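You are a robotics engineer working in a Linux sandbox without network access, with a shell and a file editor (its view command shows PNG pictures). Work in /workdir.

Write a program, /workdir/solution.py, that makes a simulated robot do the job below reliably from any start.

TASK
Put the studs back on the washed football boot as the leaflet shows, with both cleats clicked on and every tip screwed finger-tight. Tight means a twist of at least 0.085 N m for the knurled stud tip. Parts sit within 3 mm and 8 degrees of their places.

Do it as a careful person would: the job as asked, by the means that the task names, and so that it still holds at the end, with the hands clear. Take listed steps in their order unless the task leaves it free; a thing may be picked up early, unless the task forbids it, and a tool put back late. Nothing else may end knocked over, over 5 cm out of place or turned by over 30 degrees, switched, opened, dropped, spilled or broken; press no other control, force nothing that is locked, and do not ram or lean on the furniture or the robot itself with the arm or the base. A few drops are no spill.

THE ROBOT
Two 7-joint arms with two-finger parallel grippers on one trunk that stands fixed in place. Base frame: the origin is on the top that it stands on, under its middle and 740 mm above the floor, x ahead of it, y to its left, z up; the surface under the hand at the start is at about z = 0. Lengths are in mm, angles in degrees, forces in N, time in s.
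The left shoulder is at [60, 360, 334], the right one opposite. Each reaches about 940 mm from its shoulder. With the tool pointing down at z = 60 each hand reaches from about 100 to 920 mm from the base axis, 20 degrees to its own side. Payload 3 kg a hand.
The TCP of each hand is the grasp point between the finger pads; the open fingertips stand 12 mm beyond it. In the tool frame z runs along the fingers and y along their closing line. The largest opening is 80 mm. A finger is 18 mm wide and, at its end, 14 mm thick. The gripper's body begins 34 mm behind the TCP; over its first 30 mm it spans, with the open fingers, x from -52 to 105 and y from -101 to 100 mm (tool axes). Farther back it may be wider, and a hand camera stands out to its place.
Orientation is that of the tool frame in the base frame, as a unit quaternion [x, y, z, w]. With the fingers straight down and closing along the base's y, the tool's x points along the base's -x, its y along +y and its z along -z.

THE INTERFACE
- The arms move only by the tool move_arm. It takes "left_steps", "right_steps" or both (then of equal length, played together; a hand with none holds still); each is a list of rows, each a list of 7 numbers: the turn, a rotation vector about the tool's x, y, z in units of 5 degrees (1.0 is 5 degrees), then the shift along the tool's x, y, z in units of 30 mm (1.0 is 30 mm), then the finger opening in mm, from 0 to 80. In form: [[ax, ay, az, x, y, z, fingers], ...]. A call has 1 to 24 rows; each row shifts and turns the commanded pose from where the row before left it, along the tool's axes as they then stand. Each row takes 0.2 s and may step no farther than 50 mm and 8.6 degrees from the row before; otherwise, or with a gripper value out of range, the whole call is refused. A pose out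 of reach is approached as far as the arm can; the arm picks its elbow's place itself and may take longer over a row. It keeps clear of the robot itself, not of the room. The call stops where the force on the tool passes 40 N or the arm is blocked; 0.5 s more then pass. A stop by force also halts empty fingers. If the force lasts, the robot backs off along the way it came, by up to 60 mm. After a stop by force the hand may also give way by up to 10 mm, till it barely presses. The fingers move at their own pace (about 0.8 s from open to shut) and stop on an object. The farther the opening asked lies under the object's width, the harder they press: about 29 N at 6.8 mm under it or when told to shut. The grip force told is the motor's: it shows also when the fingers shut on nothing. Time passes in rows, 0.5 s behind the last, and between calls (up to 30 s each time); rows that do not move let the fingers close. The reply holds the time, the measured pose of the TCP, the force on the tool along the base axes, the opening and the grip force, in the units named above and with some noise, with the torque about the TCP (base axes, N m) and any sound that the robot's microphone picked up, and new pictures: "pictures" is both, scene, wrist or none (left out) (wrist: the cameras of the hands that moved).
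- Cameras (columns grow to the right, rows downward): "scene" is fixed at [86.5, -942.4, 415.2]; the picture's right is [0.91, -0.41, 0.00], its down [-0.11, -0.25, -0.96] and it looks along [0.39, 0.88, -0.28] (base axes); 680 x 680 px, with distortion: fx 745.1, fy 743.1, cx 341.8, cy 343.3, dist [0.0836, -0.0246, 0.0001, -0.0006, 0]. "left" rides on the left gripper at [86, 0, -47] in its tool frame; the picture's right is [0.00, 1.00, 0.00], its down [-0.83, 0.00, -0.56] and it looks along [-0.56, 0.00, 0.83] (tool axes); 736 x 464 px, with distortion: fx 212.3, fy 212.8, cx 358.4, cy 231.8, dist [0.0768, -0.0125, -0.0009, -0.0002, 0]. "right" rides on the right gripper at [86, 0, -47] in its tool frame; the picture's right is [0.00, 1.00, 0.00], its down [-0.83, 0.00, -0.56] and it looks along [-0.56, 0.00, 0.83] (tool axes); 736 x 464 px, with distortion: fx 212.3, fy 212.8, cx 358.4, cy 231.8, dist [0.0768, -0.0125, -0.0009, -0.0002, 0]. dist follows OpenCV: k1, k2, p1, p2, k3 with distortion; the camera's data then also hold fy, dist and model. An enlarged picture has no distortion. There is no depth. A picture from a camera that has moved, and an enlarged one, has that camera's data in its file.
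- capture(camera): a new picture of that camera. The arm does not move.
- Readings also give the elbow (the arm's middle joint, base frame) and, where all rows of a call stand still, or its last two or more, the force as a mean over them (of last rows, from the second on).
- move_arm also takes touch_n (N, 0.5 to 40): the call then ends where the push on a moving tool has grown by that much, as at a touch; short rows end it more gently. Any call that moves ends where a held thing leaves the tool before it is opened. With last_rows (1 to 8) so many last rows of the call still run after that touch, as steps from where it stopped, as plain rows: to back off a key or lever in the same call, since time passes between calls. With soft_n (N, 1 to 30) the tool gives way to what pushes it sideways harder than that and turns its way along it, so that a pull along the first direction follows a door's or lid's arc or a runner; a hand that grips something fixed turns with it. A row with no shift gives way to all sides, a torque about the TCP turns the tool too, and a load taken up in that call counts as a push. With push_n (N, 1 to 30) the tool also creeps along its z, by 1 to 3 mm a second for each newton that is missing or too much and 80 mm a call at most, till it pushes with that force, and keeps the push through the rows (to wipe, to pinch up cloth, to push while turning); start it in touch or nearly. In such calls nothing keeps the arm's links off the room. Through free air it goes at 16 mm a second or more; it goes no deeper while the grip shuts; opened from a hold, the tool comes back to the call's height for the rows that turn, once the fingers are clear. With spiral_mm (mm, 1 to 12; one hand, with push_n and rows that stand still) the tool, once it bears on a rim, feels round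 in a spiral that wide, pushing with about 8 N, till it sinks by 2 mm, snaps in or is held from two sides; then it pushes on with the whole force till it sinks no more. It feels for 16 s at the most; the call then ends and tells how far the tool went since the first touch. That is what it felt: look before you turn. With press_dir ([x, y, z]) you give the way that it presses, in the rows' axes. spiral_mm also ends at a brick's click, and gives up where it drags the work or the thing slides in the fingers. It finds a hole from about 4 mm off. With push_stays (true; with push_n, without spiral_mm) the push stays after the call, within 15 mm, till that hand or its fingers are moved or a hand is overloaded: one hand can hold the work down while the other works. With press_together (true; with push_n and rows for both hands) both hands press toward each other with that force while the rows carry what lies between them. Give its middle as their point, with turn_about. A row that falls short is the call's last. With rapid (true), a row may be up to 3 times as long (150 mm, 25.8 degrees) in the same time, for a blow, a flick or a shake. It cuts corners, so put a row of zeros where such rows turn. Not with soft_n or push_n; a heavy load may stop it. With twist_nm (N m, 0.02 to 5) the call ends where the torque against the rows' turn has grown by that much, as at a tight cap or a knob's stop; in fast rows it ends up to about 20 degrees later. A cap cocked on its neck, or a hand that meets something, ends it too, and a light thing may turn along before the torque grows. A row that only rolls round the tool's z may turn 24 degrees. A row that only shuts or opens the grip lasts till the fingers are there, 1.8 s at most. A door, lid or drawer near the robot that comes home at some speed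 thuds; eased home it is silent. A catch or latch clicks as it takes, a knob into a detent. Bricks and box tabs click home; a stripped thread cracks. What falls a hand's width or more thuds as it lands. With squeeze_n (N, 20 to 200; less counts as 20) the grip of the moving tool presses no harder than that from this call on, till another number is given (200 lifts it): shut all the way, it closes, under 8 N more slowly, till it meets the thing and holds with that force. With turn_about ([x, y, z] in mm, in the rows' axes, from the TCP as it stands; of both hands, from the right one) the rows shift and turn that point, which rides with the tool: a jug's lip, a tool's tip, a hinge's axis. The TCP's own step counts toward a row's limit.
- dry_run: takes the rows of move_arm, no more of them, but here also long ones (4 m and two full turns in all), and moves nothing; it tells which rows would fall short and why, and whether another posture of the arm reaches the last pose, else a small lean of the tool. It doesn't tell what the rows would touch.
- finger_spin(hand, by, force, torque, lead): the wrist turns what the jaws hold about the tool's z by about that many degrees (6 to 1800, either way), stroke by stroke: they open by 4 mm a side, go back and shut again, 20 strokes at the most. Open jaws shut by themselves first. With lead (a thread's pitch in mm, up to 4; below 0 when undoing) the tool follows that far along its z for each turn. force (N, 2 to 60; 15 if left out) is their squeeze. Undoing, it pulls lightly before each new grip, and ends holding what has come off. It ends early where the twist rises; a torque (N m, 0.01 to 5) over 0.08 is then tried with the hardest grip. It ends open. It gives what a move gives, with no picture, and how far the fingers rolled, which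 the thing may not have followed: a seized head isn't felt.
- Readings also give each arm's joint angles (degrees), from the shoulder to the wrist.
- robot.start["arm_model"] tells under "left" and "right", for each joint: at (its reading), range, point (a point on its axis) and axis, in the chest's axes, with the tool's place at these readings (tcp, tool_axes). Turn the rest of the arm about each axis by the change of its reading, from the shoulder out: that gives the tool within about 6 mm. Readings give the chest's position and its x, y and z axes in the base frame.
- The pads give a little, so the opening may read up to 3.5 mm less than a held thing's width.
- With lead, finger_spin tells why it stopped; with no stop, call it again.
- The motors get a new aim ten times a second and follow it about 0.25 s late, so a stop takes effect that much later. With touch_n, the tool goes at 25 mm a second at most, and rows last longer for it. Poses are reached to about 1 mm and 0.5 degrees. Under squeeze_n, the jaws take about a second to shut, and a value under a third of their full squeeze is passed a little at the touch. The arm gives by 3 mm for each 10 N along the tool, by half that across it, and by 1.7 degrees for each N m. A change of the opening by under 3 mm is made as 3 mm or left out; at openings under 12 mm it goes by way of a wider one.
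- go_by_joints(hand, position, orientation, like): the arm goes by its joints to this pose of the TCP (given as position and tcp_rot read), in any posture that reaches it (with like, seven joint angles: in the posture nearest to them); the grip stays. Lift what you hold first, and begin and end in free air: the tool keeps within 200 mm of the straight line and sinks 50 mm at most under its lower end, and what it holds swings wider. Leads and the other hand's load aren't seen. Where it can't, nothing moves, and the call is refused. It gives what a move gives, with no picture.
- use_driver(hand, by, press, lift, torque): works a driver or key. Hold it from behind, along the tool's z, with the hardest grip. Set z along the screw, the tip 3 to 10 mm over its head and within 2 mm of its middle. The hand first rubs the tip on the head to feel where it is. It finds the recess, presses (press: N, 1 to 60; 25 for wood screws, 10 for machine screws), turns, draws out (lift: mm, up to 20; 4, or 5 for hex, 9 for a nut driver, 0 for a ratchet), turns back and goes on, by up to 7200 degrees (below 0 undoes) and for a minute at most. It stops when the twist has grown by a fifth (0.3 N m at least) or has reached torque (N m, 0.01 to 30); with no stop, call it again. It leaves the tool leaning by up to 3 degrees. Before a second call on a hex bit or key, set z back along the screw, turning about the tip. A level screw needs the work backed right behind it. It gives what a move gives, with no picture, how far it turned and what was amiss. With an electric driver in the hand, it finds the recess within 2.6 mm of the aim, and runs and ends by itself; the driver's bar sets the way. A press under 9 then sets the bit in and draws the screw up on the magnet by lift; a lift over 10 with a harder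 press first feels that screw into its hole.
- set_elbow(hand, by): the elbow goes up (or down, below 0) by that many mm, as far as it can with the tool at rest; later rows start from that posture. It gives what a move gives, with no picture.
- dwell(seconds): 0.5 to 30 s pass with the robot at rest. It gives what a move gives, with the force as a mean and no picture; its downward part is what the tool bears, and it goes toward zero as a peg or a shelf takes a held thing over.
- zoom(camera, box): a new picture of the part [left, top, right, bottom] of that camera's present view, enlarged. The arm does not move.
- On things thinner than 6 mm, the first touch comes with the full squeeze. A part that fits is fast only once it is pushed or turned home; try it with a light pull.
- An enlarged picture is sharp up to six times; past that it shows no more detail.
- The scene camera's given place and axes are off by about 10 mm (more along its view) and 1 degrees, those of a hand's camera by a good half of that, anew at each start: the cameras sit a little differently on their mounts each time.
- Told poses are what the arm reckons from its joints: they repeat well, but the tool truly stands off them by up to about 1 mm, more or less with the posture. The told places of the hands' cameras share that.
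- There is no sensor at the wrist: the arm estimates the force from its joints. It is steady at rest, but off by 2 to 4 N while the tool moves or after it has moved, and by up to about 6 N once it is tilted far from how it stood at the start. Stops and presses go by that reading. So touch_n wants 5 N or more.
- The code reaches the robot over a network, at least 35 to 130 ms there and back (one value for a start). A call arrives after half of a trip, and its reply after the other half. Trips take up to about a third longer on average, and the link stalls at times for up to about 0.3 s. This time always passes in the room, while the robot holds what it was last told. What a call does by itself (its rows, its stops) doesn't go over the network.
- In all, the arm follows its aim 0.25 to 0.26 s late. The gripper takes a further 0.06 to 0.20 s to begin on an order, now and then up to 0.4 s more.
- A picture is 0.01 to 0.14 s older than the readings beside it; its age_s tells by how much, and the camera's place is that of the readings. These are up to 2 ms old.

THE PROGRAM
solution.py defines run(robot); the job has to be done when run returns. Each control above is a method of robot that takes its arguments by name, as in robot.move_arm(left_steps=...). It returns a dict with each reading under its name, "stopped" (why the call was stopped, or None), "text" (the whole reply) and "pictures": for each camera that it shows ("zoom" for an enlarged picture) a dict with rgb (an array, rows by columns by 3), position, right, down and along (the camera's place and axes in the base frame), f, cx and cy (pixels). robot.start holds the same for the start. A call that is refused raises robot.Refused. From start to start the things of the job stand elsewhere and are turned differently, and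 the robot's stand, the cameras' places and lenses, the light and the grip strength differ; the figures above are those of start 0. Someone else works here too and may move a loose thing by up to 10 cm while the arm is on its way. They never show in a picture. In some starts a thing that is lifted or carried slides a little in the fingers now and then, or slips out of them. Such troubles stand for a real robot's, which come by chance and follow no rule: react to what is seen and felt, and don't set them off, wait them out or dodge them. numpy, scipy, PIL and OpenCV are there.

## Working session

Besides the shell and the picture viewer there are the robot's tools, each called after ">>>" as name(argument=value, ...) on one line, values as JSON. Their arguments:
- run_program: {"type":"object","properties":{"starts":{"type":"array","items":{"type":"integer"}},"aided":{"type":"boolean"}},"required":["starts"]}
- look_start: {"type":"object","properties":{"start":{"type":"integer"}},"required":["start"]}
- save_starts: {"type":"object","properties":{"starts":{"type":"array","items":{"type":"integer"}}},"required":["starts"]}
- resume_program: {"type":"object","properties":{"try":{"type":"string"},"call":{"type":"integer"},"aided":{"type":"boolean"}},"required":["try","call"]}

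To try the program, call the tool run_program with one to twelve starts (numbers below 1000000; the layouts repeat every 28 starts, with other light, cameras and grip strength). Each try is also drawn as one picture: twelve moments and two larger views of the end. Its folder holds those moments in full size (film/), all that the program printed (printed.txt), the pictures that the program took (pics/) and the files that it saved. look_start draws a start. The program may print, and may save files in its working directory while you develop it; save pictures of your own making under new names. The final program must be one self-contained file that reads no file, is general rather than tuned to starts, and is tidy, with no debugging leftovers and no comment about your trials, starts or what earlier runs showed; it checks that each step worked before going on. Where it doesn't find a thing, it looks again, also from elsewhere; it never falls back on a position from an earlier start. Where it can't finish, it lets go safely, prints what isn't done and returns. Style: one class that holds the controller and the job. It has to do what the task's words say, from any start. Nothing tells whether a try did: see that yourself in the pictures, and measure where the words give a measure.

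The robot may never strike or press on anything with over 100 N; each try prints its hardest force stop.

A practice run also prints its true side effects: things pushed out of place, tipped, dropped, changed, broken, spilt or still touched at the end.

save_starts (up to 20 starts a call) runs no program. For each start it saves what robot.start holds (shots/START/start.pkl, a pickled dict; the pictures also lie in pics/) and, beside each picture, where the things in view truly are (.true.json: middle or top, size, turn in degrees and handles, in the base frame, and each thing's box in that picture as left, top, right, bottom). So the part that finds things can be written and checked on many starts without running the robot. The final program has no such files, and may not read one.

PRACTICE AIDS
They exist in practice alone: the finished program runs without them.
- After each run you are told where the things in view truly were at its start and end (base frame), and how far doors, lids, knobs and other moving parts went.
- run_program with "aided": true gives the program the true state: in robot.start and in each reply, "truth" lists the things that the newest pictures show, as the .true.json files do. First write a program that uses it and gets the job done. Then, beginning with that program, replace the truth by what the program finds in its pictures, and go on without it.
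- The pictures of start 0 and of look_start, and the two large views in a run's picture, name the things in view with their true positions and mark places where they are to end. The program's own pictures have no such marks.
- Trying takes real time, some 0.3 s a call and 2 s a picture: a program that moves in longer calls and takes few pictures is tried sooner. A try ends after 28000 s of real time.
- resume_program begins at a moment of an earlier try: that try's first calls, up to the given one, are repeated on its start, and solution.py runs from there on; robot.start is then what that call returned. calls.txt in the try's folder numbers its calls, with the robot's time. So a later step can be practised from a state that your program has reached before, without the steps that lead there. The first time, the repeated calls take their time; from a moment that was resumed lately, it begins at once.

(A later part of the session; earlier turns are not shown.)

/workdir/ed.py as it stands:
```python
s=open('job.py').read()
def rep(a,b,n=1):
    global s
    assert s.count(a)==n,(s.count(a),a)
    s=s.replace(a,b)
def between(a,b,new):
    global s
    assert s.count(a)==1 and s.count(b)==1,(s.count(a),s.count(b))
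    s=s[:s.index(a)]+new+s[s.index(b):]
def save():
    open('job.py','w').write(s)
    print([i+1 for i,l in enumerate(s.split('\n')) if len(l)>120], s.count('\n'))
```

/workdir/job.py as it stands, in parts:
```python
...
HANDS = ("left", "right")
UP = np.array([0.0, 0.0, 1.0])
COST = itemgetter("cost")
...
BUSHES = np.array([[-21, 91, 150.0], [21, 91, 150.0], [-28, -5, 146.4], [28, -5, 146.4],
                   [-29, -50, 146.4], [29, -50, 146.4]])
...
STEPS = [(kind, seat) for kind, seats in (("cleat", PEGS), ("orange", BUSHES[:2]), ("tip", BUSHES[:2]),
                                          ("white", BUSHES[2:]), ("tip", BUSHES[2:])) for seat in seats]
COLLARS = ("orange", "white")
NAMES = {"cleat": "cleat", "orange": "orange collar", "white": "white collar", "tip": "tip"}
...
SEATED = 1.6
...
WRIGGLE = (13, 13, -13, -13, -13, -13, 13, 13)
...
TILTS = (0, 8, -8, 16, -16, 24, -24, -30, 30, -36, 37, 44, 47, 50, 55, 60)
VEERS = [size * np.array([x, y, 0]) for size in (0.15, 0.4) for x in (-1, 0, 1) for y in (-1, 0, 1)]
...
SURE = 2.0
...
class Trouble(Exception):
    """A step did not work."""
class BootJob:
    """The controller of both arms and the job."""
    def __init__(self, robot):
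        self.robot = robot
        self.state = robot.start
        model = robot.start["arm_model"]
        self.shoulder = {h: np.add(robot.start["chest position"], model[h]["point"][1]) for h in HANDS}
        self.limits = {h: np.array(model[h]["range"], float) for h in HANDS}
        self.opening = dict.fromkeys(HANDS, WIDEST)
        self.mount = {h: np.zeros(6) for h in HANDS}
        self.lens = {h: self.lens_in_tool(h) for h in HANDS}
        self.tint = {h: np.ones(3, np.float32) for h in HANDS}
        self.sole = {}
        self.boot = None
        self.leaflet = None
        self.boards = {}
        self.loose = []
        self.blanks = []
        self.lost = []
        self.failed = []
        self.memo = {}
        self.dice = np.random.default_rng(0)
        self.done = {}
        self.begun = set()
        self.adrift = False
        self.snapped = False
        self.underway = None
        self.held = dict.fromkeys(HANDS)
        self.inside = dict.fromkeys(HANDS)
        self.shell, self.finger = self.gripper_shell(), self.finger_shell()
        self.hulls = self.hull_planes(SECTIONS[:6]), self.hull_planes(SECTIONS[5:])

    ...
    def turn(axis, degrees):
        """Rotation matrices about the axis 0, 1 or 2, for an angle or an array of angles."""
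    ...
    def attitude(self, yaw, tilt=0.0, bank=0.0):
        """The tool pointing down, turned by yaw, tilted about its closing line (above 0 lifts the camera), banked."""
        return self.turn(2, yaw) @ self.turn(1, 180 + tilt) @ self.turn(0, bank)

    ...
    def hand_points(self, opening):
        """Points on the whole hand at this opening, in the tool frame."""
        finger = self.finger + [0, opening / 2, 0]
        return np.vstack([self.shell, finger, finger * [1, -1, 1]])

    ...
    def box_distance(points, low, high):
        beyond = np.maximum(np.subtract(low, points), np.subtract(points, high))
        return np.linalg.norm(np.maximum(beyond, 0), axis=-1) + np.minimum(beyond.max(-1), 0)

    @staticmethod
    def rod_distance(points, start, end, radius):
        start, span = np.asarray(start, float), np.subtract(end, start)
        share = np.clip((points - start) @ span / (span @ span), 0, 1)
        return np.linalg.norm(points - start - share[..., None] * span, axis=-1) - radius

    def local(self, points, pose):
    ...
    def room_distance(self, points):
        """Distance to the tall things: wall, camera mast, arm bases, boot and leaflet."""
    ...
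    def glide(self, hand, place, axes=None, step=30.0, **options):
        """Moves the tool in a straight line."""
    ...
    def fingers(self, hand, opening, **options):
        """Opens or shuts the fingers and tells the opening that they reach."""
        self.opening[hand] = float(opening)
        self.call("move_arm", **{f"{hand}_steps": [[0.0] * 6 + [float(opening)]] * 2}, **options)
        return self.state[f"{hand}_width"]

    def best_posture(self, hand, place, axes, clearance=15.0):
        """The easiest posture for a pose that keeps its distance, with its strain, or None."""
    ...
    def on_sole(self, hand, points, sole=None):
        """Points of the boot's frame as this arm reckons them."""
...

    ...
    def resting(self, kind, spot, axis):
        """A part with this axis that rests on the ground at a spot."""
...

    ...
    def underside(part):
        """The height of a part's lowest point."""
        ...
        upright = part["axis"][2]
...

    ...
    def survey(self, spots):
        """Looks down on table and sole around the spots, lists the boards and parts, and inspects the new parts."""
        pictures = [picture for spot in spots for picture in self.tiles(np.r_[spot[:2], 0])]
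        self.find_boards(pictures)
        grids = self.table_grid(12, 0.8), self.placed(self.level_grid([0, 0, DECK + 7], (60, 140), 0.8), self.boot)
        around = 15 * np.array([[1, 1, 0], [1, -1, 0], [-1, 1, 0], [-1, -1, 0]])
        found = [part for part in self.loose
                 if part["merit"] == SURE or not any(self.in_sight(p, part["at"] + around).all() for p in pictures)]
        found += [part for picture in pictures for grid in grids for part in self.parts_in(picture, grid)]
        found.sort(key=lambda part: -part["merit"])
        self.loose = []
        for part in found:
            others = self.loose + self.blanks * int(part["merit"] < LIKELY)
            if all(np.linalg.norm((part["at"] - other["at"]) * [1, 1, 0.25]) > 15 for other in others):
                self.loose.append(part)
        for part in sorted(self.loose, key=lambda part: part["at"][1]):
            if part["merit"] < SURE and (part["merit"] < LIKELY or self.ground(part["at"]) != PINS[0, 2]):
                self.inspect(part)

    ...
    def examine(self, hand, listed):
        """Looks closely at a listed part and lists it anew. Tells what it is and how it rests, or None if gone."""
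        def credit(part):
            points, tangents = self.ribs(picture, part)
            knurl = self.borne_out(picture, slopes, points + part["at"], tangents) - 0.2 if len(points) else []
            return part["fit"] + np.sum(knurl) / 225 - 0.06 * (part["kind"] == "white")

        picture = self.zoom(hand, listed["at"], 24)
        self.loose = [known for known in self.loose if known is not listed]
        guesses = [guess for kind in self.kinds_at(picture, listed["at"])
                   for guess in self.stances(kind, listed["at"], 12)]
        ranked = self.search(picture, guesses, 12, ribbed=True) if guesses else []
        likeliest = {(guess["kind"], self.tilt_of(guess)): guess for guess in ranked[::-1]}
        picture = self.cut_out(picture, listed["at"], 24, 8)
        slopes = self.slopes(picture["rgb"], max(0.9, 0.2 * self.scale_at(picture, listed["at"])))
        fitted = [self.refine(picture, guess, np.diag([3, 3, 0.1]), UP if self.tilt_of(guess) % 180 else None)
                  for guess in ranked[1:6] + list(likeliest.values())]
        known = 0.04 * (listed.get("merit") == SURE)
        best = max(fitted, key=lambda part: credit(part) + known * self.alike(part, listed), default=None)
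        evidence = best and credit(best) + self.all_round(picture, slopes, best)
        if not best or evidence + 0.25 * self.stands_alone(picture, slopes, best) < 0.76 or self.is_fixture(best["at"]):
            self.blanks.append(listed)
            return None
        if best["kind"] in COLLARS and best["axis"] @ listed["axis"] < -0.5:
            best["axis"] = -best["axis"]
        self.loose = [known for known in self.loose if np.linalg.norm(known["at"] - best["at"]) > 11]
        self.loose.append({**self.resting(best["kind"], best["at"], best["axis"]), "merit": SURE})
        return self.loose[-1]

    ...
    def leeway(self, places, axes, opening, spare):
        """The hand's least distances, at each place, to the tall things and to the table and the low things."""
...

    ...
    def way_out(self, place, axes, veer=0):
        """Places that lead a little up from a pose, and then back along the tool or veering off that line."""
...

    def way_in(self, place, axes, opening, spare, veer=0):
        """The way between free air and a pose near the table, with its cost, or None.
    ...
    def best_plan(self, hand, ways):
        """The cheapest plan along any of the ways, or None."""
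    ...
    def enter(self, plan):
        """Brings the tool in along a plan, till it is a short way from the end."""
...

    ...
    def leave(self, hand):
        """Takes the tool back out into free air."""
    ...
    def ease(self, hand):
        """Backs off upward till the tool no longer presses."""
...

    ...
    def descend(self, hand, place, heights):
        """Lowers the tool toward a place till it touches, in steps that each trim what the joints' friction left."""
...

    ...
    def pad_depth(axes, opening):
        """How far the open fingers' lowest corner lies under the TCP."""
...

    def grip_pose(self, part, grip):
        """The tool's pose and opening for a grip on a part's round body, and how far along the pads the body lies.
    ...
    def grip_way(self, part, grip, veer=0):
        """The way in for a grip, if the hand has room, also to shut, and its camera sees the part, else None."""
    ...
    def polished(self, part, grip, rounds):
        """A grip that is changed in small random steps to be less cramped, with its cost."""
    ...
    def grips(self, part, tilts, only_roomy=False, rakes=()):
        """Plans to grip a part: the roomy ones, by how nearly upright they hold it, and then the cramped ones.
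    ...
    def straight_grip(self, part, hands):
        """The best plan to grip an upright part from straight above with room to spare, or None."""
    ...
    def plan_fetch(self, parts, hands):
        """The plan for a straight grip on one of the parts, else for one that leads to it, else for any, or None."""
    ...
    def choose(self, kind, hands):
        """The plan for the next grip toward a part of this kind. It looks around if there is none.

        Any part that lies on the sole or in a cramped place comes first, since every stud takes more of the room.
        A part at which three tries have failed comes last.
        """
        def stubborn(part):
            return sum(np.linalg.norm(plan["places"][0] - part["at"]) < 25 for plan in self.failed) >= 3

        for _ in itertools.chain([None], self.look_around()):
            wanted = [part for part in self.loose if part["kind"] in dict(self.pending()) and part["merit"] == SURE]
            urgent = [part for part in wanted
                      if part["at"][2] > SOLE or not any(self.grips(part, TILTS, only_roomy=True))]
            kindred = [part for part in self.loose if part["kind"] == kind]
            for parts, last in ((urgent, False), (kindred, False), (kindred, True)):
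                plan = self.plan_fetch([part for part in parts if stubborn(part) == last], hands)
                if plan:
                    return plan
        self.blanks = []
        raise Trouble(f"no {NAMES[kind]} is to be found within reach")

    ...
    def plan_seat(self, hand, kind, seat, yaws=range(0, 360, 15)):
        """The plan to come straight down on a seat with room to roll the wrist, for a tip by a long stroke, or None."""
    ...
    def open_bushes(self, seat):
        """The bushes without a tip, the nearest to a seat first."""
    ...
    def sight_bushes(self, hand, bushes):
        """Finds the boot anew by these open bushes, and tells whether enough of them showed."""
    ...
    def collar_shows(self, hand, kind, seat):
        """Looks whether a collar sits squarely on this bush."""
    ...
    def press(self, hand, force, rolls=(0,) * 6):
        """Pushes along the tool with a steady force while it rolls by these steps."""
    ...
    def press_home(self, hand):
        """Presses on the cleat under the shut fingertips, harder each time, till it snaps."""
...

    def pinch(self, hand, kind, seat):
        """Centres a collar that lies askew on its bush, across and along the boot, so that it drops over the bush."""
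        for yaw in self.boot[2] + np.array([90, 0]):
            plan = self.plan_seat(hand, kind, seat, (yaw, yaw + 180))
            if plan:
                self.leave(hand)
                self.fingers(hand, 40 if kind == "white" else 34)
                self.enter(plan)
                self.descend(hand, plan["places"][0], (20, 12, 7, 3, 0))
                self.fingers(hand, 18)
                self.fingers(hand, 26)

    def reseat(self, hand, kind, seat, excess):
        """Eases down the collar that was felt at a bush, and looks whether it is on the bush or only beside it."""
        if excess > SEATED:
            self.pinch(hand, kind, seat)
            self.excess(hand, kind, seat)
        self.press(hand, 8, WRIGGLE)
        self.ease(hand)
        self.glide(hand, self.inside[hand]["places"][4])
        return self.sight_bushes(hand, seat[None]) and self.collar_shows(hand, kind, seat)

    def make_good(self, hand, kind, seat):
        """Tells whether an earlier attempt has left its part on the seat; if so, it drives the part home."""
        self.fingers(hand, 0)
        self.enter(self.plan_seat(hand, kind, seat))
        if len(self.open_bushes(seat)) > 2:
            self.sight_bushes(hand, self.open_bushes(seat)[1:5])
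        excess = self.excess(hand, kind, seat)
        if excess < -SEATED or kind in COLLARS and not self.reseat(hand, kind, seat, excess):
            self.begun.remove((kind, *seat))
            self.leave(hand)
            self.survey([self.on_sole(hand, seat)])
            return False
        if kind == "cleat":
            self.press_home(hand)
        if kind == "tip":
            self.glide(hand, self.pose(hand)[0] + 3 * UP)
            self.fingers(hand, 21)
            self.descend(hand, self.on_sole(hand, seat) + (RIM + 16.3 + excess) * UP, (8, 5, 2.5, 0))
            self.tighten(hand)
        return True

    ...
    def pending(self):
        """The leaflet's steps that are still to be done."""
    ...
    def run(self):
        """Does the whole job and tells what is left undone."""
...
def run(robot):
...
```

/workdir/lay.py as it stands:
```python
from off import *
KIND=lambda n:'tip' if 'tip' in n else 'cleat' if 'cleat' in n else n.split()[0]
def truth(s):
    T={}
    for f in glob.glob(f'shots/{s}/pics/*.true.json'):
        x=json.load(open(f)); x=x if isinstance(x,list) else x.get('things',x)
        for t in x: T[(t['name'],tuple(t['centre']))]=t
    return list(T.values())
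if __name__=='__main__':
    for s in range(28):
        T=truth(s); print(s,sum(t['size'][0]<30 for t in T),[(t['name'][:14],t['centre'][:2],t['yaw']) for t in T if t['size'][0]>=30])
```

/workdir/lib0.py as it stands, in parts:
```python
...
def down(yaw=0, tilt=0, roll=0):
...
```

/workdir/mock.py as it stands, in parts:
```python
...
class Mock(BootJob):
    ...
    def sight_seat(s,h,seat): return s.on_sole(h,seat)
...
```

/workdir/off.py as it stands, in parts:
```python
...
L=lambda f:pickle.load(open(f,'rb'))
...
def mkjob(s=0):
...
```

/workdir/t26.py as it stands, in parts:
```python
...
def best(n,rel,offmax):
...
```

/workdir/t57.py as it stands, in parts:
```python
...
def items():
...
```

```bash
cd /workdir && cp job.py v/job_rake.py && cp v/job_053.py job.py && python /tmp/ed20.py && python /tmp/ed21.py && cat > /tmp/ed23.py <<'EOF'
exec(open('ed.py').read())
between('''    def pinch(self''','''        if kind == "cleat":
            self.press_home(hand)
        if kind == "tip":''','''    def pinch(self, hand, kind, seat):
        """Centres a collar that lies askew on its bush, across and along the boot, and eases it down."""
        for yaw in self.boot[2] + np.array([90, 0]):
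            plan = self.plan_seat(hand, kind, seat, (yaw, yaw + 180))
            if plan:
                self.leave(hand)
                self.fingers(hand, 40 if kind == "white" else 34)
                self.enter(plan)
                self.descend(hand, plan["places"][0], (20, 12, 7, 3, 0))
                self.fingers(hand, 18)
                self.fingers(hand, 26)
        self.excess(hand, kind, seat)
        self.press(hand, 8, WRIGGLE)
        self.ease(hand)

    def make_good(self, hand, kind, seat):
        """Tells whether an earlier attempt has left its part on the seat; if so, it drives the part home.

        It goes by feel. A collar feels the same beside its bush as on it, so that also has to be seen.
        """
        self.fingers(hand, 0)
        self.enter(self.plan_seat(hand, kind, seat))
        if len(self.open_bushes(seat)) > 2:
            self.sight_bushes(hand, self.open_bushes(seat)[1:5])
        excess = self.excess(hand, kind, seat)
        for _ in range(3):
            if kind in COLLARS and excess > SEATED:
                self.pinch(hand, kind, seat)
                excess = self.excess(hand, kind, seat)
        there = excess > -SEATED
        if there and kind in COLLARS:
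            self.glide(hand, self.inside[hand]["places"][4])
            there = self.sight_bushes(hand, seat[None]) and self.collar_shows(hand, kind, seat)
        if not there:
            self.begun.remove((kind, *seat))
            self.leave(hand)
            self.survey([self.on_sole(hand, seat)])
            return False
''')
# misread parts
rep('''best["at"], best["axis"]), "merit": SURE})''','''best["at"], best["axis"]), "merit": SURE, "evidence": evidence})''')
rep('''                 if part["merit"] == SURE or not any(''','''                 if "evidence" in part or not any(''')
rep('''        A part at which three tries have failed comes last.
''','''        A part at which three tries have failed comes last. If none is found, it may be on its seat already, or have
        passed for another kind of which there is one too many: the least clear of those is moved, to be seen anew.
''')
rep('''        self.blanks = []
        raise Trouble(f"no {NAMES[kind]} is to be found within reach")
''','''        self.blanks = []
        self.begun.add((kind, *self.pending()[0][1]))
        surplus = Counter(part["kind"] for part in self.loose) - Counter(kind for kind, _ in self.pending())
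        suspects = [part for part in self.loose if part["kind"] in surplus and "evidence" in part]
        plan = self.plan_fetch(sorted(suspects, key=itemgetter("evidence"))[:1], HANDS)
        if plan is None:
            raise Trouble(f"no {NAMES[kind]} is to be found within reach")
        return plan
''')
save()
EOF
python /tmp/ed23.py
cat > t92.py <<'EOF'
from mock import *
def plan_shove(self, part):
    out=[]
    for heading in range(0, 360, 15):
        push = self.turn(2, heading)[:, 0]
        ways = []
        for swing, tilt, side in itertools.product(range(0, 360, 90), (0, -15, 15, -30, 30, 45), (-47, 47)):
            axes = self.attitude(heading + swing, tilt)
            start = part["at"] - 22 * push - axes @ [0, side, 9]
            start[2] = self.underside(part) + self.pad_depth(axes, 80) + 2
            tall, low = self.leeway(start + np.outer([0, 25, 50, 75], push), axes, 80, part["at"])
            if min(tall.min()+2, low.min()) > 0: 
                w=self.way_in(start, axes, 80, part["at"]); ways.append(w and {**w,'g':(swing,tilt,side)})
        plan = min(filter(None, (self.best_plan(hand, ways) for hand in self.sole)), key=COST, default=None)
        if plan: out.append((heading,plan['hand'][0],plan['g'],round(float(plan['cost']),1),any(self.grips(self.resting(part["kind"], part["at"] + 60 * push, UP), TILTS, only_roomy=True))))
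    return out
def go(c):
    n,x,y,t,h=c
    j=Mock(n); p={**j.resting('tip',np.array([x,y,0.]),j.turn(2,h)@j.turn(1,t)@UP),'merit':2.}
    j.loose=[p]; t0=time.time(); r=plan_shove(j,p)
    return c,r,round(time.time()-t0)
from multiprocessing import Pool
if __name__=='__main__':
  with Pool(2) as P:
    for r in P.imap(go,[(25,107,-203,90,0),(25,120,-230,90,0),(25,44,260,90,0),(25,44,253,90,0),(25,150,-250,90,0),(14,259,-77,0,0)]): print(r,flush=True)
EOF
python t92.py
```

```text
[] 1878
[] 1895
[] 1906
((25, 107, -203, 90, 0), [], 6)
((25, 120, -230, 90, 0), [], 7)
((25, 44, 260, 90, 0), [], 4)
((25, 44, 253, 90, 0), [], 5)
((25, 150, -250, 90, 0), [], 5)
((14, 259, -77, 0, 0), [], 6)
```

```bash
cd /workdir; cat > t93.py <<'EOF'
from mock import *
def go(seed):
    j=Mock(14); j.dice=np.random.default_rng(seed); rng=np.random.default_rng(seed)
    j.loose=[{**p,'merit':2.} for p in j.world]
    p=min(j.loose,key=lambda p:np.linalg.norm(p['at'][:2]-[259,-77])); p['at']=p['at']+np.r_[rng.normal(0,.8,2),0]
    t0=time.time(); plans=list(j.grips(p,TILTS))
    return seed,p['at'].round(1).tolist(),[(x['hand'][0],x['grip'].round().tolist(),round(float(x['cost']),1)) for x in plans[:2]],len(plans),round(time.time()-t0)
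from multiprocessing import Pool
if __name__=='__main__':
  with Pool(2) as P:
    for r in P.imap(go,range(12)): print(r,flush=True)
EOF
python t93.py
```

```text
(0, [259.1, -77.1, 18.0], [], 0, 26)
(1, [259.3, -76.3, 18.0], [], 0, 27)
(2, [259.2, -77.4, 18.0], [], 0, 23)
(3, [260.6, -79.0, 18.0], [], 0, 20)
(4, [258.5, -77.1, 18.0], [], 0, 22)
(5, [258.4, -78.1, 18.0], [], 0, 23)
(6, [259.8, -75.6, 18.0], [], 0, 21)
(7, [259.0, -76.8, 18.0], [], 0, 22)
(8, [257.6, -78.1, 18.0], [], 0, 22)
(9, [258.4, -76.8, 18.0], [], 0, 21)
(10, [258.1, -77.6, 18.0], [], 0, 23)
(11, [259.0, -75.9, 18.0], [], 0, 22)
```

```bash
cd /workdir && grep -h "tip \[2[56][0-9.]* *-7[0-9.]* *18" runs/0{43_start98,46_start126,47_start154}/log.txt | cut -c1-150 | head -20; cat > t94.py <<'EOF'
from mock import *
j=Mock(14); j.loose=[{**p,'merit':2.} for p in j.world]
p=min(j.loose,key=lambda p:np.linalg.norm(p['at'][:2]-[259,-77]))
print(j.boot,j.boards,[(q['kind'],q['at'][:2]) for q in j.loose if np.linalg.norm(q['at']-p['at'])<200])
def go(a):
    j.dice=np.random.default_rng(a[0]+a[1]+400); return j.polished(p,np.array([a[0],a[1],0,0,9.]),700)
from multiprocessing import Pool
with Pool(2) as P: res=P.map(go,[(y,t) for y in range(-75,76,15) for t in (50,60)]+[(y,-35) for y in range(120,241,20)])
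for c,g in sorted(res,key=lambda x:x[0])[:16]:
    pl,ax,op,d=j.grip_pose(p,g); tall,low=j.leeway(j.way_out(pl,ax),ax,op,p['at'])
    ways=[j.grip_way(p,g,v) for v in VEERS]; plans=[j.best_plan(h,ways) for h in HANDS]
    Pt=j.hand_points(op)@ax.T+pl
    print(round(c,1),g.round(1),round(d,1),tall[:6].round(),low[:2].round(1),j.hand_points(op)[j.room_distance(Pt).argmin()].round(),sum(map(bool,ways)),[x and round(float(x['cost'])) for x in plans],[round(float((j.best_posture(h,pl,ax,8) or [0,-1])[1]),1) for h in HANDS])
EOF
python t94.py
```

```text
166   examine left -> (tip [259.2 -78.1  18. ]  2.00) k9 w80.1  
499   plan_fetch 1 <r [184  63   0  -6  10] c22.5 (tip [259.2 -78.1  18. ]  2.00)> cpu31
548   examine right -> (tip [259.4 -76.2  18. ]  2.00) k20 w21.0  
173   examine left -> (tip [259.4 -76.8  18. ]  2.00) k9 w80.0  
1021   plan_fetch 1 <r [195  63  -3  -6  10] c26.2 (tip [259.4 -76.8  18. ]  2.00)> cpu14
1080   examine right -> (tip [259.9 -77.   18. ]  2.00) k34 w21.1  
174   examine left -> (tip [259.4 -76.7  18. ]  2.00) k9 w80.0  
2218   examine left -> (tip [259.4 -76.6  18. ]  2.00) k68 w0.0  
2316   plan_fetch 1 <r [189  63  -1  -6  10] c25.8 (tip [259.4 -76.6  18. ]  2.00)> cpu30
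2352   plan_fetch 1 <r [186  63  -2  -6  10] c36.9 (tip [259.4 -76.6  18. ]  2.00)> cpu14
2402   examine right -> (tip [260.3 -77.7  18. ]  2.00) k77 w20.8  
[ 290. -150.    0.] {'peg board': array([ 352.,  139., -130.]), 'block': array([ 355., -335.,  -80.])} [('white', array([285.,  97.])), ('cleat', array([210., -98.])), ('cleat', array([ 236., -239.])), ('tip', array([259., -77.])), ('tip', array([ 375., -158.]))]
3585.2 [76.  59.1  1.8  0.1  9. ] 9.9 [-20. -21. -18. -16. -18. -16.] [-0.3 -0.2] [ 73. -14. -64.] 0 [None, None] [3.4, 0.1]
3801.4 [81.5 48.1 -0.6  0.2  9.6] 9.6 [-22. -24. -23. -21. -23. -22.] [0.3 0.3] [ 22. -20. -48.] 0 [None, None] [3.8, 0.4]
7794.7 [63.1 59.  -1.2  1.   8.4] 11.0 [-21. -25. -20. -15. -18. -18.] [-0.1 -0.1] [ 73. -14. -64.] 0 [None, None] [1.1, 0.3]
12398.5 [60.  48.8  7.6 -1.5 10. ] 10.0 [-25. -27. -27. -25. -27. -26.] [0.5 4. ] [ 24. -20. -62.] 0 [None, None] [1.7, 0.5]
15262.1 [58.5 49.6 -4.  -1.6  9.4] 9.4 [-28. -29. -28. -27. -27. -27.] [0.4 0.5] [ 24.  -7. -62.] 0 [None, None] [1.3, 0.7]
25911.9 [46.1 48.4 -6.2 -1.1 10.5] 10.5 [-28. -30. -31. -28. -27. -26.] [0.3 1.3] [ 22.  -7. -48.] 0 [None, None] [-1.0, -1.0]
26564.5 [ 3.5 52.5 -2.   1.6  8.4] 11.0 [-28. -30. -28. -23. -23. -22.] [-0.   0.4] [ 22. -20. -48.] 0 [None, None] [0.9, 0.9]
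26879.7 [40.7 49.  -1.1 -0.1  9.5] 9.5 [-29. -31. -30. -28. -26. -26.] [0.3 2.3] [ 24.  -7. -62.] 0 [None, None] [-1.0, -1.0]
31356.5 [17.6 51.8 -4.9 -1.2 10.5] 10.5 [-29. -31. -32. -24. -27. -26.] [0.3 0.3] [ 22.   7. -48.] 0 [None, None] [1.1, 0.8]
31659.5 [30.1 48.9  0.7 -0.2  8.9] 8.9 [-29. -31. -30. -28. -26. -26.] [-0. -0.] [ 24.  -7. -62.] 0 [None, None] [-1.0, -1.0]
31734.2 [17.8 54.1 -5.2 -3.5  9.4] 9.4 [-29. -31. -32. -24. -26. -26.] [0.3 0.3] [ 22.  -7. -48.] 0 [None, None] [1.0, 0.8]
40627.0 [ 0.  52.4 -1.9  1.6  8.1] 10.9 [-29. -32. -30. -24. -24. -23.] [-0.   0.4] [ 22. -20. -48.] 0 [None, None] [0.9, 1.0]
98758.9 [-54.5  38.9  -5.1  -2.2   9.7] 9.7 [-36. -35. -35. -36. -37. -37.] [1.6 1.6] [ 26.  20. -76.] 0 [None, None] [-1.0, -1.0]
99359.5 [-0.7 53.5  6.9 -0.1  9. ] 11.0 [-27. -30. -28. -24. -24. -22.] [-1.2 -0.5] [ 22.  -7. -48.] 0 [None, None] [1.0, 0.8]
104470.9 [-62.9  43.2  -8.   -1.    9.3] 9.6 [-36. -34. -33. -35. -40. -40.] [0.5 0.9] [ 26.  20. -76.] 0 [None, None] [-1.0, -1.0]
105507.9 [253.3 -34.6   2.3   1.5   9.8] 9.8 [-36. -34. -34. -34. -32. -30.] [0.2 0.1] [-26.  20. -76.] 0 [None, None] [1.4, 0.8]
```

```bash
cd /workdir && sed -i 's/\[(y,t) for y in range(-75,76,15) for t in (50,60)\]+\[(y,-35) for y in range(120,241,20)\]/[(y,t) for y in range(130,250,10) for t in (52,60)]/; s/^print(j.boot/if len(sys.argv)>1: j.loose=[q for q in j.loose if q["kind"]!="cleat"]\nprint(j.boot/' t94.py; python t94.py | head -10;  python t94.py nocleat | tail -16
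```

```text
[ 290. -150.    0.] {'peg board': array([ 352.,  139., -130.]), 'block': array([ 355., -335.,  -80.])} [('white', array([285.,  97.])), ('cleat', array([210., -98.])), ('cleat', array([ 236., -239.])), ('tip', array([259., -77.])), ('tip', array([ 375., -158.]))]
13.7 [175.9  63.4   0.1  -6.   10.5] 10.5 [ -0.   2.  10.   6.  -3. -10.] [0.3 8.3] [ 95.  -5. -49.] 14 [None, None] [-1.0, -1.0]
14.1 [175.4  63.4   0.4  -6.   10.5] 10.5 [ -0.   2.  10.   5.  -3. -10.] [0.3 8.3] [ 95.  -5. -49.] 13 [None, None] [-1.0, -1.0]
14.1 [175.   63.4  -0.   -6.   10.5] 10.5 [-0.  2. 10.  4. -2. -9.] [0.4 8.4] [ 95.  -5. -49.] 12 [None, None] [-1.0, -1.0]
14.1 [175.   63.4   0.2  -6.   10.5] 10.5 [ -0.   2.  10.   4.  -2. -10.] [0.3 8.3] [ 95.  -5. -49.] 12 [None, None] [-1.0, -1.0]
14.2 [176.7  63.4  -0.2  -6.   10.5] 10.5 [ -0.   2.  10.   7.  -4. -10.] [0.3 8.3] [ 95.  14. -49.] 15 [None, None] [-1.0, -1.0]
22.7 [165.   63.4   0.3  -6.   10.5] 10.5 [ -3.   0.   7.   2.  -6. -15.] [0.3 8.3] [ 95. -14. -49.] 5 [None, None] [-1.0, -1.0]
23.3 [165.   63.1   2.5  -6.   10.5] 10.5 [ -2.  -0.   8.   5.  -7. -14.] [0.3 8.3] [ 95. -14. -49.] 5 [None, None] [-1.0, -1.0]
24.7 [185.1  62.7  -5.5  -6.   10.5] 10.5 [-2.  1. 10.  9. -2. -9.] [0.3 8.3] [ 95.  14. -49.] 17 [None, None] [-1.0, -1.0]
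27.9 [197.2  59.3  -0.   -6.   10.5] 10.5 [-4. -2.  3. 11. 11.  9.] [5.4 8.4] [ 95.  -5. -49.] 0 [None, None] [1.6, 3.2]
13.7 [175.9  63.4   0.1  -6.   10.5] 10.5 [ -0.   2.  10.   6.  -3. -10.] [0.3 8.3] [ 95.  -5. -49.] 14 [None, None] [-1.0, -1.0]
14.1 [175.4  63.4   0.4  -6.   10.5] 10.5 [ -0.   2.  10.   5.  -3. -10.] [0.3 8.3] [ 95.  -5. -49.] 13 [None, None] [-1.0, -1.0]
14.1 [175.   63.4  -0.   -6.   10.5] 10.5 [-0.  2. 10.  4. -2. -9.] [0.4 8.4] [ 95.  -5. -49.] 12 [None, None] [-1.0, -1.0]
14.1 [175.   63.4   0.2  -6.   10.5] 10.5 [ -0.   2.  10.   4.  -2. -10.] [0.3 8.3] [ 95.  -5. -49.] 12 [None, None] [-1.0, -1.0]
14.2 [176.7  63.4  -0.2  -6.   10.5] 10.5 [ -0.   2.  10.   7.  -4. -10.] [0.3 8.3] [ 95.  14. -49.] 15 [None, None] [-1.0, -1.0]
22.7 [165.   63.4   0.3  -6.   10.5] 10.5 [ -3.   0.   7.   2.  -6. -15.] [0.3 8.3] [ 95. -14. -49.] 5 [None, None] [-1.0, -1.0]
23.3 [165.   63.1   2.5  -6.   10.5] 10.5 [ -2.  -0.   8.   5.  -7. -14.] [0.3 8.3] [ 95. -14. -49.] 5 [None, None] [-1.0, -1.0]
24.7 [185.1  62.7  -5.5  -6.   10.5] 10.5 [-2.  1. 10.  9. -2. -9.] [0.3 8.3] [ 95.  14. -49.] 17 [None, None] [-1.0, -1.0]
27.9 [197.2  59.3  -0.   -6.   10.5] 10.5 [-4. -2.  3. 11. 11.  9.] [5.4 8.4] [ 95.  -5. -49.] 0 [None, None] [1.6, 3.2]
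27.9 [199.3  58.9   0.   -6.   10.5] 10.5 [-4. -3.  2.  9. 15.  8.] [5.9 8.2] [ 95.  14. -49.] 0 [None, None] [1.6, 3.4]
28.0 [193.7  59.3  -0.1  -6.   10.5] 10.5 [-4. -1.  5.  0.  2.  1.] [5.4 7.5] [ 95.  -5. -49.] 0 [None, None] [1.7, 3.1]
29.6 [156.4  61.4   0.1  -6.   10.5] 10.5 [-4. -1.  3.  7. -4. -8.] [2.5 2.5] [ 95.  -5. -49.] 0 [None, None] [-1.0, -1.0]
29.7 [154.9  61.5   0.1  -6.   10.5] 10.5 [-4. -1.  2.  8. -3. -8.] [2.5 2.5] [ 95.  -5. -49.] 0 [None, None] [-1.0, -1.0]
29.7 [154.8  61.4   0.1  -6.   10.5] 10.5 [-4. -1.  2.  9. -3. -8.] [2.3 2.3] [ 95.  -5. -49.] 0 [None, None] [-1.0, -1.0]
31.1 [145.   62.3   0.   -6.   10.5] 10.5 [-4. -3. -2.  7.  8. -1.] [1.2 1.2] [ 95.  -5. -49.] 0 [None, None] [-1.0, -1.0]
31.2 [144.5  60.1   1.3  -6.   10.5] 10.5 [-4. -3. -2.  6. 10.  3.] [1.3 1.3] [ 95.  -5. -49.] 0 [None, None] [-1.0, -1.0]
```

```bash
cd /workdir && cat > t95.py <<'EOF'
from mock import *
j=Mock(14); j.loose=[{**p,'merit':2.} for p in j.world if p['kind']!='cleat']
p=min(j.loose,key=lambda p:np.linalg.norm(p['at'][:2]-[259,-77]))
for yaw in range(136,216,4):
    g=np.array([yaw,63.4,0,-6,10.5])
    pl,ax,op,d=j.grip_pose(p,g); tall,low=j.leeway(j.way_out(pl,ax),ax,op,p['at'])
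    ways=[j.grip_way(p,g,v) for v in VEERS]; plans=[j.best_plan(h,ways) for h in HANDS]
    print(yaw,tall[:6].round(1),low[:2].round(1),sum(map(bool,ways)),[x and round(float(x['cost'])) for x in plans],[round(float((j.best_posture(h,pl,ax,8) or [0,-1])[1]),1) for h in HANDS])
EOF
python t95.py; sed -i "s/for p in j.world\]/for p in j.world if p['kind']!='cleat']/; s/range(12)/range(8)/" t93.py; python t93.py
```

```text
136 [-4.3 -4.5 -4.6  3.4 10.1  2.8] [0.1 0.1] 0 [None, None] [5.8, 1.4]
140 [-4.3 -3.7 -3.5  5.4 14.7  4.4] [0.3 1.2] 0 [None, None] [-1.0, -1.0]
144 [-4.3 -3.2 -1.9  7.2  8.4 -0.2] [0.3 2.2] 0 [None, None] [-1.0, -1.0]
148 [-4.3 -2.4 -0.3  9.   2.9 -6.9] [0.3 3.3] 0 [None, None] [-1.0, -1.0]
152 [-4.3 -2.   1.4  9.4 -1.6 -9.4] [0.3 4.5] 0 [None, None] [-1.0, -1.0]
156 [ -4.3  -1.    3.    5.4  -6.  -15.1] [0.3 5.6] 0 [None, None] [-1.0, -1.0]
160 [ -3.9  -1.    4.7   3.7  -8.1 -14. ] [0.3 6.7] 7 [None, None] [-1.0, -1.0]
164 [ -2.9   0.4   6.4   3.6  -7.8 -15.1] [0.3 7.9] 6 [None, None] [-1.0, -1.0]
168 [ -1.8   0.4   8.1   4.7  -7.5 -13.5] [0.3 8.3] 5 [None, None] [-1.0, -1.0]
172 [-0.8  1.6  9.7  5.  -5.8 -8.5] [0.3 8.3] 8 [None, None] [-1.0, -1.0]
176 [ -0.1   1.7  10.4   5.9  -3.2 -10. ] [0.3 8.3] 14 [None, None] [-1.0, -1.0]
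180 [ -1.1   1.7  10.4  10.1  -1.7 -10. ] [0.3 8.3] 18 [None, None] [-1.0, -1.0]
184 [ -2.1   1.3   9.7   5.5  -3.7 -10. ] [0.3 8.3] 15 [None, 26] [2.3, 3.1]
188 [ -3.2   1.2   8.1   2.5  -3.7 -10. ] [0.3 8.3] 10 [30, 30] [2.1, 3.1]
192 [-4.2 -0.   6.5  2.5 -3.9 -3.3] [0.3 8.3] 0 [None, None] [2.0, 3.0]
196 [-4.3 -0.1  4.9  6.8  7.8  6. ] [0.3 8.3] 0 [None, None] [1.9, 3.3]
200 [-4.3 -1.4  3.3 11.6 15.3  7.5] [0.3 8.3] 0 [None, None] [3.8, 3.7]
204 [-4.3 -2.7  0.7  7.1 13.9 18.7] [0.3 8.3] 0 [None, None] [1.6, 4.0]
208 [-4.3 -7.4 -4.9  0.8  7.1 13.7] [0.3 8.3] 0 [None, None] [1.4, 4.4]
212 [ -8.2 -12.1  -7.1  -5.3   0.6   6.5] [0.3 8.3] 0 [None, None] [1.2, 5.0]
(0, [259.1, -77.1, 18.0], [], 0, 21)
(1, [259.3, -76.3, 18.0], [], 0, 20)
(2, [259.2, -77.4, 18.0], [], 0, 22)
(3, [260.6, -79.0, 18.0], [], 0, 20)
(4, [258.5, -77.1, 18.0], [], 0, 21)
(5, [258.4, -78.1, 18.0], [], 0, 22)
(6, [259.8, -75.6, 18.0], [], 0, 23)
(7, [259.0, -76.8, 18.0], [], 0, 26)
```

```bash
cd /workdir && cat > /tmp/ed24.py <<'EOF'
exec(open('ed.py').read())
between('''        if not only_roomy:
            seeds = {}''','''    def straight_grip(self''','''        if not only_roomy:
            seeds = {}
            rated = [self.polished(part, grip, 1) for group in groups for grip in group]
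            for _, grip in sorted(rated, key=itemgetter(0)):
                seeds.setdefault((grip[0] // 24, grip[1] // 16), grip)
            rated = sorted((self.polished(part, seed, 200) for seed in list(seeds.values())[:16]), key=itemgetter(0))
            cramped += self.veering_plans(part, [grip for _, grip in rated])
            if not cramped:
                best = [self.polished(part, grip, 300)[1] for _, grip in rated[:3]]
                turned = [grip + [turn, 0, 0, 0, 0] for grip in best for turn in range(-24, 25, 3)]
                cramped = self.veering_plans(part, turned)
            yield from sorted(cramped, key=COST)

    def veering_plans(self, part, grips):
        """Each hand's best plan for each of these grips, with a way out that may veer."""
        ways = ([self.grip_way(part, grip, veer) for veer in VEERS] for grip in grips)
        return list(filter(None, (self.best_plan(hand, group) for group in ways for hand in self.sole)))

''')
save()
EOF
python /tmp/ed24.py;  sed -i "s/range(8)/range(10)/" t93.py; python t93.py
```

```text
[] 1913
(0, [259.1, -77.1, 18.0], [('r', [185.0, 63.0, -0.0, -6.0, 10.0], 27.7), ('r', [184.0, 63.0, -0.0, -6.0, 10.0], 27.8)], 10, 41)
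(1, [259.3, -76.3, 18.0], [('r', [184.0, 63.0, -0.0, -6.0, 10.0], 26.9), ('r', [187.0, 63.0, 0.0, -6.0, 10.0], 28.6)], 8, 39)
(2, [259.2, -77.4, 18.0], [('r', [184.0, 63.0, -0.0, -6.0, 10.0], 25.9), ('r', [187.0, 63.0, -0.0, -6.0, 10.0], 28.6)], 10, 40)
(3, [260.6, -79.0, 18.0], [], 0, 30)
(4, [258.5, -77.1, 18.0], [('r', [184.0, 63.0, -0.0, -6.0, 10.0], 23.9), ('r', [185.0, 63.0, 0.0, -6.0, 10.0], 25.6)], 14, 42)
(5, [258.4, -78.1, 18.0], [('r', [186.0, 63.0, -0.0, -6.0, 10.0], 24.5), ('r', [186.0, 63.0, -1.0, -6.0, 10.0], 25.2)], 15, 49)
(6, [259.8, -75.6, 18.0], [('r', [186.0, 63.0, -0.0, -6.0, 10.0], 31.8), ('r', [186.0, 63.0, -0.0, -6.0, 10.0], 34.3)], 3, 31)
(7, [259.0, -76.8, 18.0], [('r', [186.0, 63.0, -0.0, -6.0, 10.0], 27.4), ('r', [186.0, 63.0, -1.0, -6.0, 10.0], 27.9)], 11, 34)
(8, [257.6, -78.1, 18.0], [('r', [185.0, 63.0, -0.0, -6.0, 10.0], 22.1), ('r', [185.0, 63.0, 0.0, -6.0, 10.0], 22.2)], 21, 42)
(9, [258.4, -76.8, 18.0], [('r', [187.0, 63.0, -0.0, -6.0, 10.0], 24.5), ('r', [185.0, 63.0, -0.0, -6.0, 10.0], 25.0)], 15, 46)
```

```bash
cd /workdir && cat > t96.py <<'EOF'
from mock import *
# make_good with an askew collar, sight_seat on stored pictures, choose with a misread part
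j=Mock(3); seat=BUSHES[5]
for k,s in STEPS[:9]: j.done[tuple(s)]=k; j.begun.add((k,*s))
j.begun.add(('white',*seat))
ex=iter([5,5,4,0,0]); j.excess=lambda *a: next(ex)
j.state['left_ft_force']=j.state['right_ft_force']=[0,0,0]
j.sight_bushes=lambda *a: True; j.collar_shows=lambda *a: True
j.world=[]
print(BootJob.make_good(j,'left','white',seat), j.notes, j.nlegs)
j=Mock(3)
for k,s in STEPS[:9]: j.done[tuple(s)]=k
j.loose=[{**p,'merit':2.,'evidence':1+i%3/10+i/100} for i,p in enumerate(j.world) if p['kind']=='tip'][:5]
j.look_around=lambda: iter([])
p=j.choose('white',HANDS); print(p['part'],j.begun)
j.loose.pop()
try: j.choose('white',HANDS)
except Trouble as t: print(t)
n=0
for f in sorted(glob.glob('runs/053_start17[1-4]/k*_sight_seat.pkl')):
    p=L(f); p['rgb']=p['rgb'].astype('f4'); h,seat=p['args']; j=mkjob(0); j.mount=p['mount']; j.sole={k:v.copy() for k,v in p['sole'].items()}; j.boot=j.sole[h][:3].copy()
    if not (BUSHES==seat).all(1).any(): continue
    kind='orange' if seat[1]>50 else 'white'
    j.done[tuple(seat)]=kind; j.begun.add((kind,*seat)); j.zoom=lambda *a: p
    try: j.sight_seat(h,seat); print('on',end=' ')
    except Trouble as t: print('off'+'A'*j.adrift,end=' ')
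EOF
python t96.py & (LIM=500 timeout 550 python mock.py 14 | cut -c1-500); wait
```

```text
True [] 6
{'kind': 'tip', 'at': array([ 265., -282.,    8.]), 'axis': array([0., 0., 1.]), 'merit': 2.0, 'evidence': 1.09} set()
off off on on off off off off on on on on off off on on off off off off on on on on off off on on off off off off on on on on off off on on off off off off on on on on 14 cpu499 picks17 stock10s/44legs/14 c[-54 -89]:r49b-2c14 t[85 -8]:r-30b-1 t[-31  73]:r63b0c28 t[-31  73]:r63b0c34 R4/5s R4/3s c[-80  52]:l-24 R4/1s t[ -18 -380]:r-8 R4/2s BAD tip[-29. -50.]: NOPLAN TIMEOUT persist>next_step>fetch>choose>grips>grip_way>way_in>leeway>distances>stud_distance>box_distance
Trying again: there is no free way for the right arm
```

```bash
cd /workdir && cat > t97.py <<'EOF'
from mock import *
j=Mock(3)
for k,s in STEPS[:9]: j.done[tuple(s)]=k
j.loose=[{**j.resting('tip',np.array([450.,y,0]),UP),'merit':2.,'evidence':1+abs(y-150)/1000} for y in (50,100,150,200,250)]
j.look_around=lambda: iter([])
p=j.choose('white',HANDS); print(p['part'],j.begun)
j.loose.pop()
try: j.choose('white',HANDS)
except Trouble as t: print(t)
import cProfile,pstats
j=Mock(2); j.loose=[{**p,'merit':2.} for p in j.world]
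cProfile.run("j.choose('cleat',HANDS)",'/tmp/prof'); pstats.Stats('/tmp/prof').sort_stats('tottime').print_stats(8)
EOF
python t97.py | cut -c1-170; top -bn1 | head -12; nproc
```

```text
{'kind': 'tip', 'at': array([450., 150.,   8.]), 'axis': array([0., 0., 1.]), 'merit': 2.0, 'evidence': 1.0} {('white', np.float64(29.0), np.float64(-50.0), np.float64(14
no white collar is to be found within reach
Sun Jan  3 00:46:20 2027    /tmp/prof

         14674117 function calls (14647959 primitive calls) in 71.041 seconds

   Ordered by: internal time
   List reduced from 250 to 8 due to restriction <8>

   ncalls  tottime  percall  cumtime  percall filename:lineno(function)
   711885   20.758    0.000   20.758    0.000 {method 'reduce' of 'numpy.ufunc' objects}
   171929    6.867    0.000   24.216    0.000 /workdir/job.py:280(box_distance)
    54418    4.471    0.000    8.017    0.000 /workdir/job.py:285(rod_distance)
   349119    3.076    0.000    3.497    0.000 /workdir/job.py:146(turn)
    98014    1.890    0.000    2.962    0.000 /workdir/job.py:291(local)
      775    1.722    0.002    9.718    0.013 /workdir/job.py:215(follow)
     3576    1.568    0.000    3.788    0.001 /workdir/job.py:419(ball_gap)


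top - 00:46:20 up  3:37,  0 users,  load average: 1.03, 1.11, 1.14
Tasks: 79 total, 1 running, 78 sleep, 0 d-sleep, 0 stopped, 0 zombie
%Cpu(s):  2.4 us,  2.4 sy,  0.0 ni, 95.1 id,  0.0 wa,  0.0 hi,  0.0 si,  0.0 st 
MiB Mem :   3984.7 total,   3466.9 free,    366.1 used,    406.2 buff/cache     
MiB Swap:      0.0 total,      0.0 free,      0.0 used.   3618.7 avail Mem 

  PID USER      PR  NI    VIRT    RES    SHR S  %CPU  %MEM     TIME+ COMMAND
 5926 agent     20   0    8484   5572   3320 R   4.9   0.1   0:00.01 top
    1 root      10 -10   65216  13184  10196 S   0.0   0.3   1:10.85 process_a+
    2 root      20   0       0      0      0 S   0.0   0.0   0:00.00 kthreadd
    3 root      20   0       0      0      0 S   0.0   0.0   0:00.00 pool_work+
    4 root       0 -20       0      0      0 I   0.0   0.0   0:00.00 kworker/R+
2
```

```bash
cd /workdir && python - <<'EOF'
exec(open('ed.py').read())
rep('''        beyond = np.maximum(np.subtract(low, points), np.subtract(points, high))
        return np.linalg.norm(np.maximum(beyond, 0), axis=-1) + np.minimum(beyond.max(-1), 0)
''','''        x, y, z = (np.maximum(low[k] - points[..., k], points[..., k] - high[k]) for k in range(3))
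        outside = np.sqrt(np.maximum(x, 0) ** 2 + np.maximum(y, 0) ** 2 + np.maximum(z, 0) ** 2)
        return outside + np.minimum(np.maximum(np.maximum(x, y), z), 0)
''')
rep('''        start, span = np.asarray(start, float), np.subtract(end, start)
        share = np.clip((points - start) @ span / (span @ span), 0, 1)
        return np.linalg.norm(points - start - share[..., None] * span, axis=-1) - radius
''','''        offsets, span = points - start, np.subtract(end, start, dtype=float)
        share = np.clip(offsets @ span / (span @ span), 0, 1)
        return np.sqrt((offsets - share[..., None] * span) ** 2 @ np.ones(3)) - radius
''')
save()
EOF
cat > t98.py <<'EOF'
import numpy as np, importlib.util, job
sp=importlib.util.spec_from_file_location('o','v/job_053.py'); o=importlib.util.module_from_spec(sp); sp.loader.exec_module(o)
for shape in ((3,),(50,3),(4,50,3),(0,3)):
    P=np.random.normal(0,60,shape)
    print(np.allclose(job.BootJob.box_distance(P,[-40,-30,0],[20,50,60]),o.BootJob.box_distance(P,[-40,-30,0],[20,50,60])),np.allclose(job.BootJob.rod_distance(P,[-10,0,0],[-10,5,40],62),o.BootJob.rod_distance(P,[-10,0,0],[-10,5,40],62)))
EOF
python t98.py; python t97.py | cut -c1-150 | sed -n 1,14p; cp job.py solution.py; cp job.py v/job_056.py
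```

```text
[] 1914
True True
True True
True True
True True
{'kind': 'tip', 'at': array([450., 150.,   8.]), 'axis': array([0., 0., 1.]), 'merit': 2.0, 'evidence': 1.0} {('white', np.float64(29.0), np.float64(-
no white collar is to be found within reach
Sun Jan  3 00:47:41 2027    /tmp/prof

         13144106 function calls (13117948 primitive calls) in 54.975 seconds

   Ordered by: internal time
   List reduced from 252 to 8 due to restriction <8>

   ncalls  tottime  percall  cumtime  percall filename:lineno(function)
   171929    4.677    0.000    9.291    0.000 /workdir/job.py:280(box_distance)
   687716    4.614    0.000    4.614    0.000 /workdir/job.py:282(<genexpr>)
    54418    4.349    0.000    5.401    0.000 /workdir/job.py:286(rod_distance)
   313609    4.041    0.000    4.041    0.000 {method 'reduce' of 'numpy.ufunc' objects}
```

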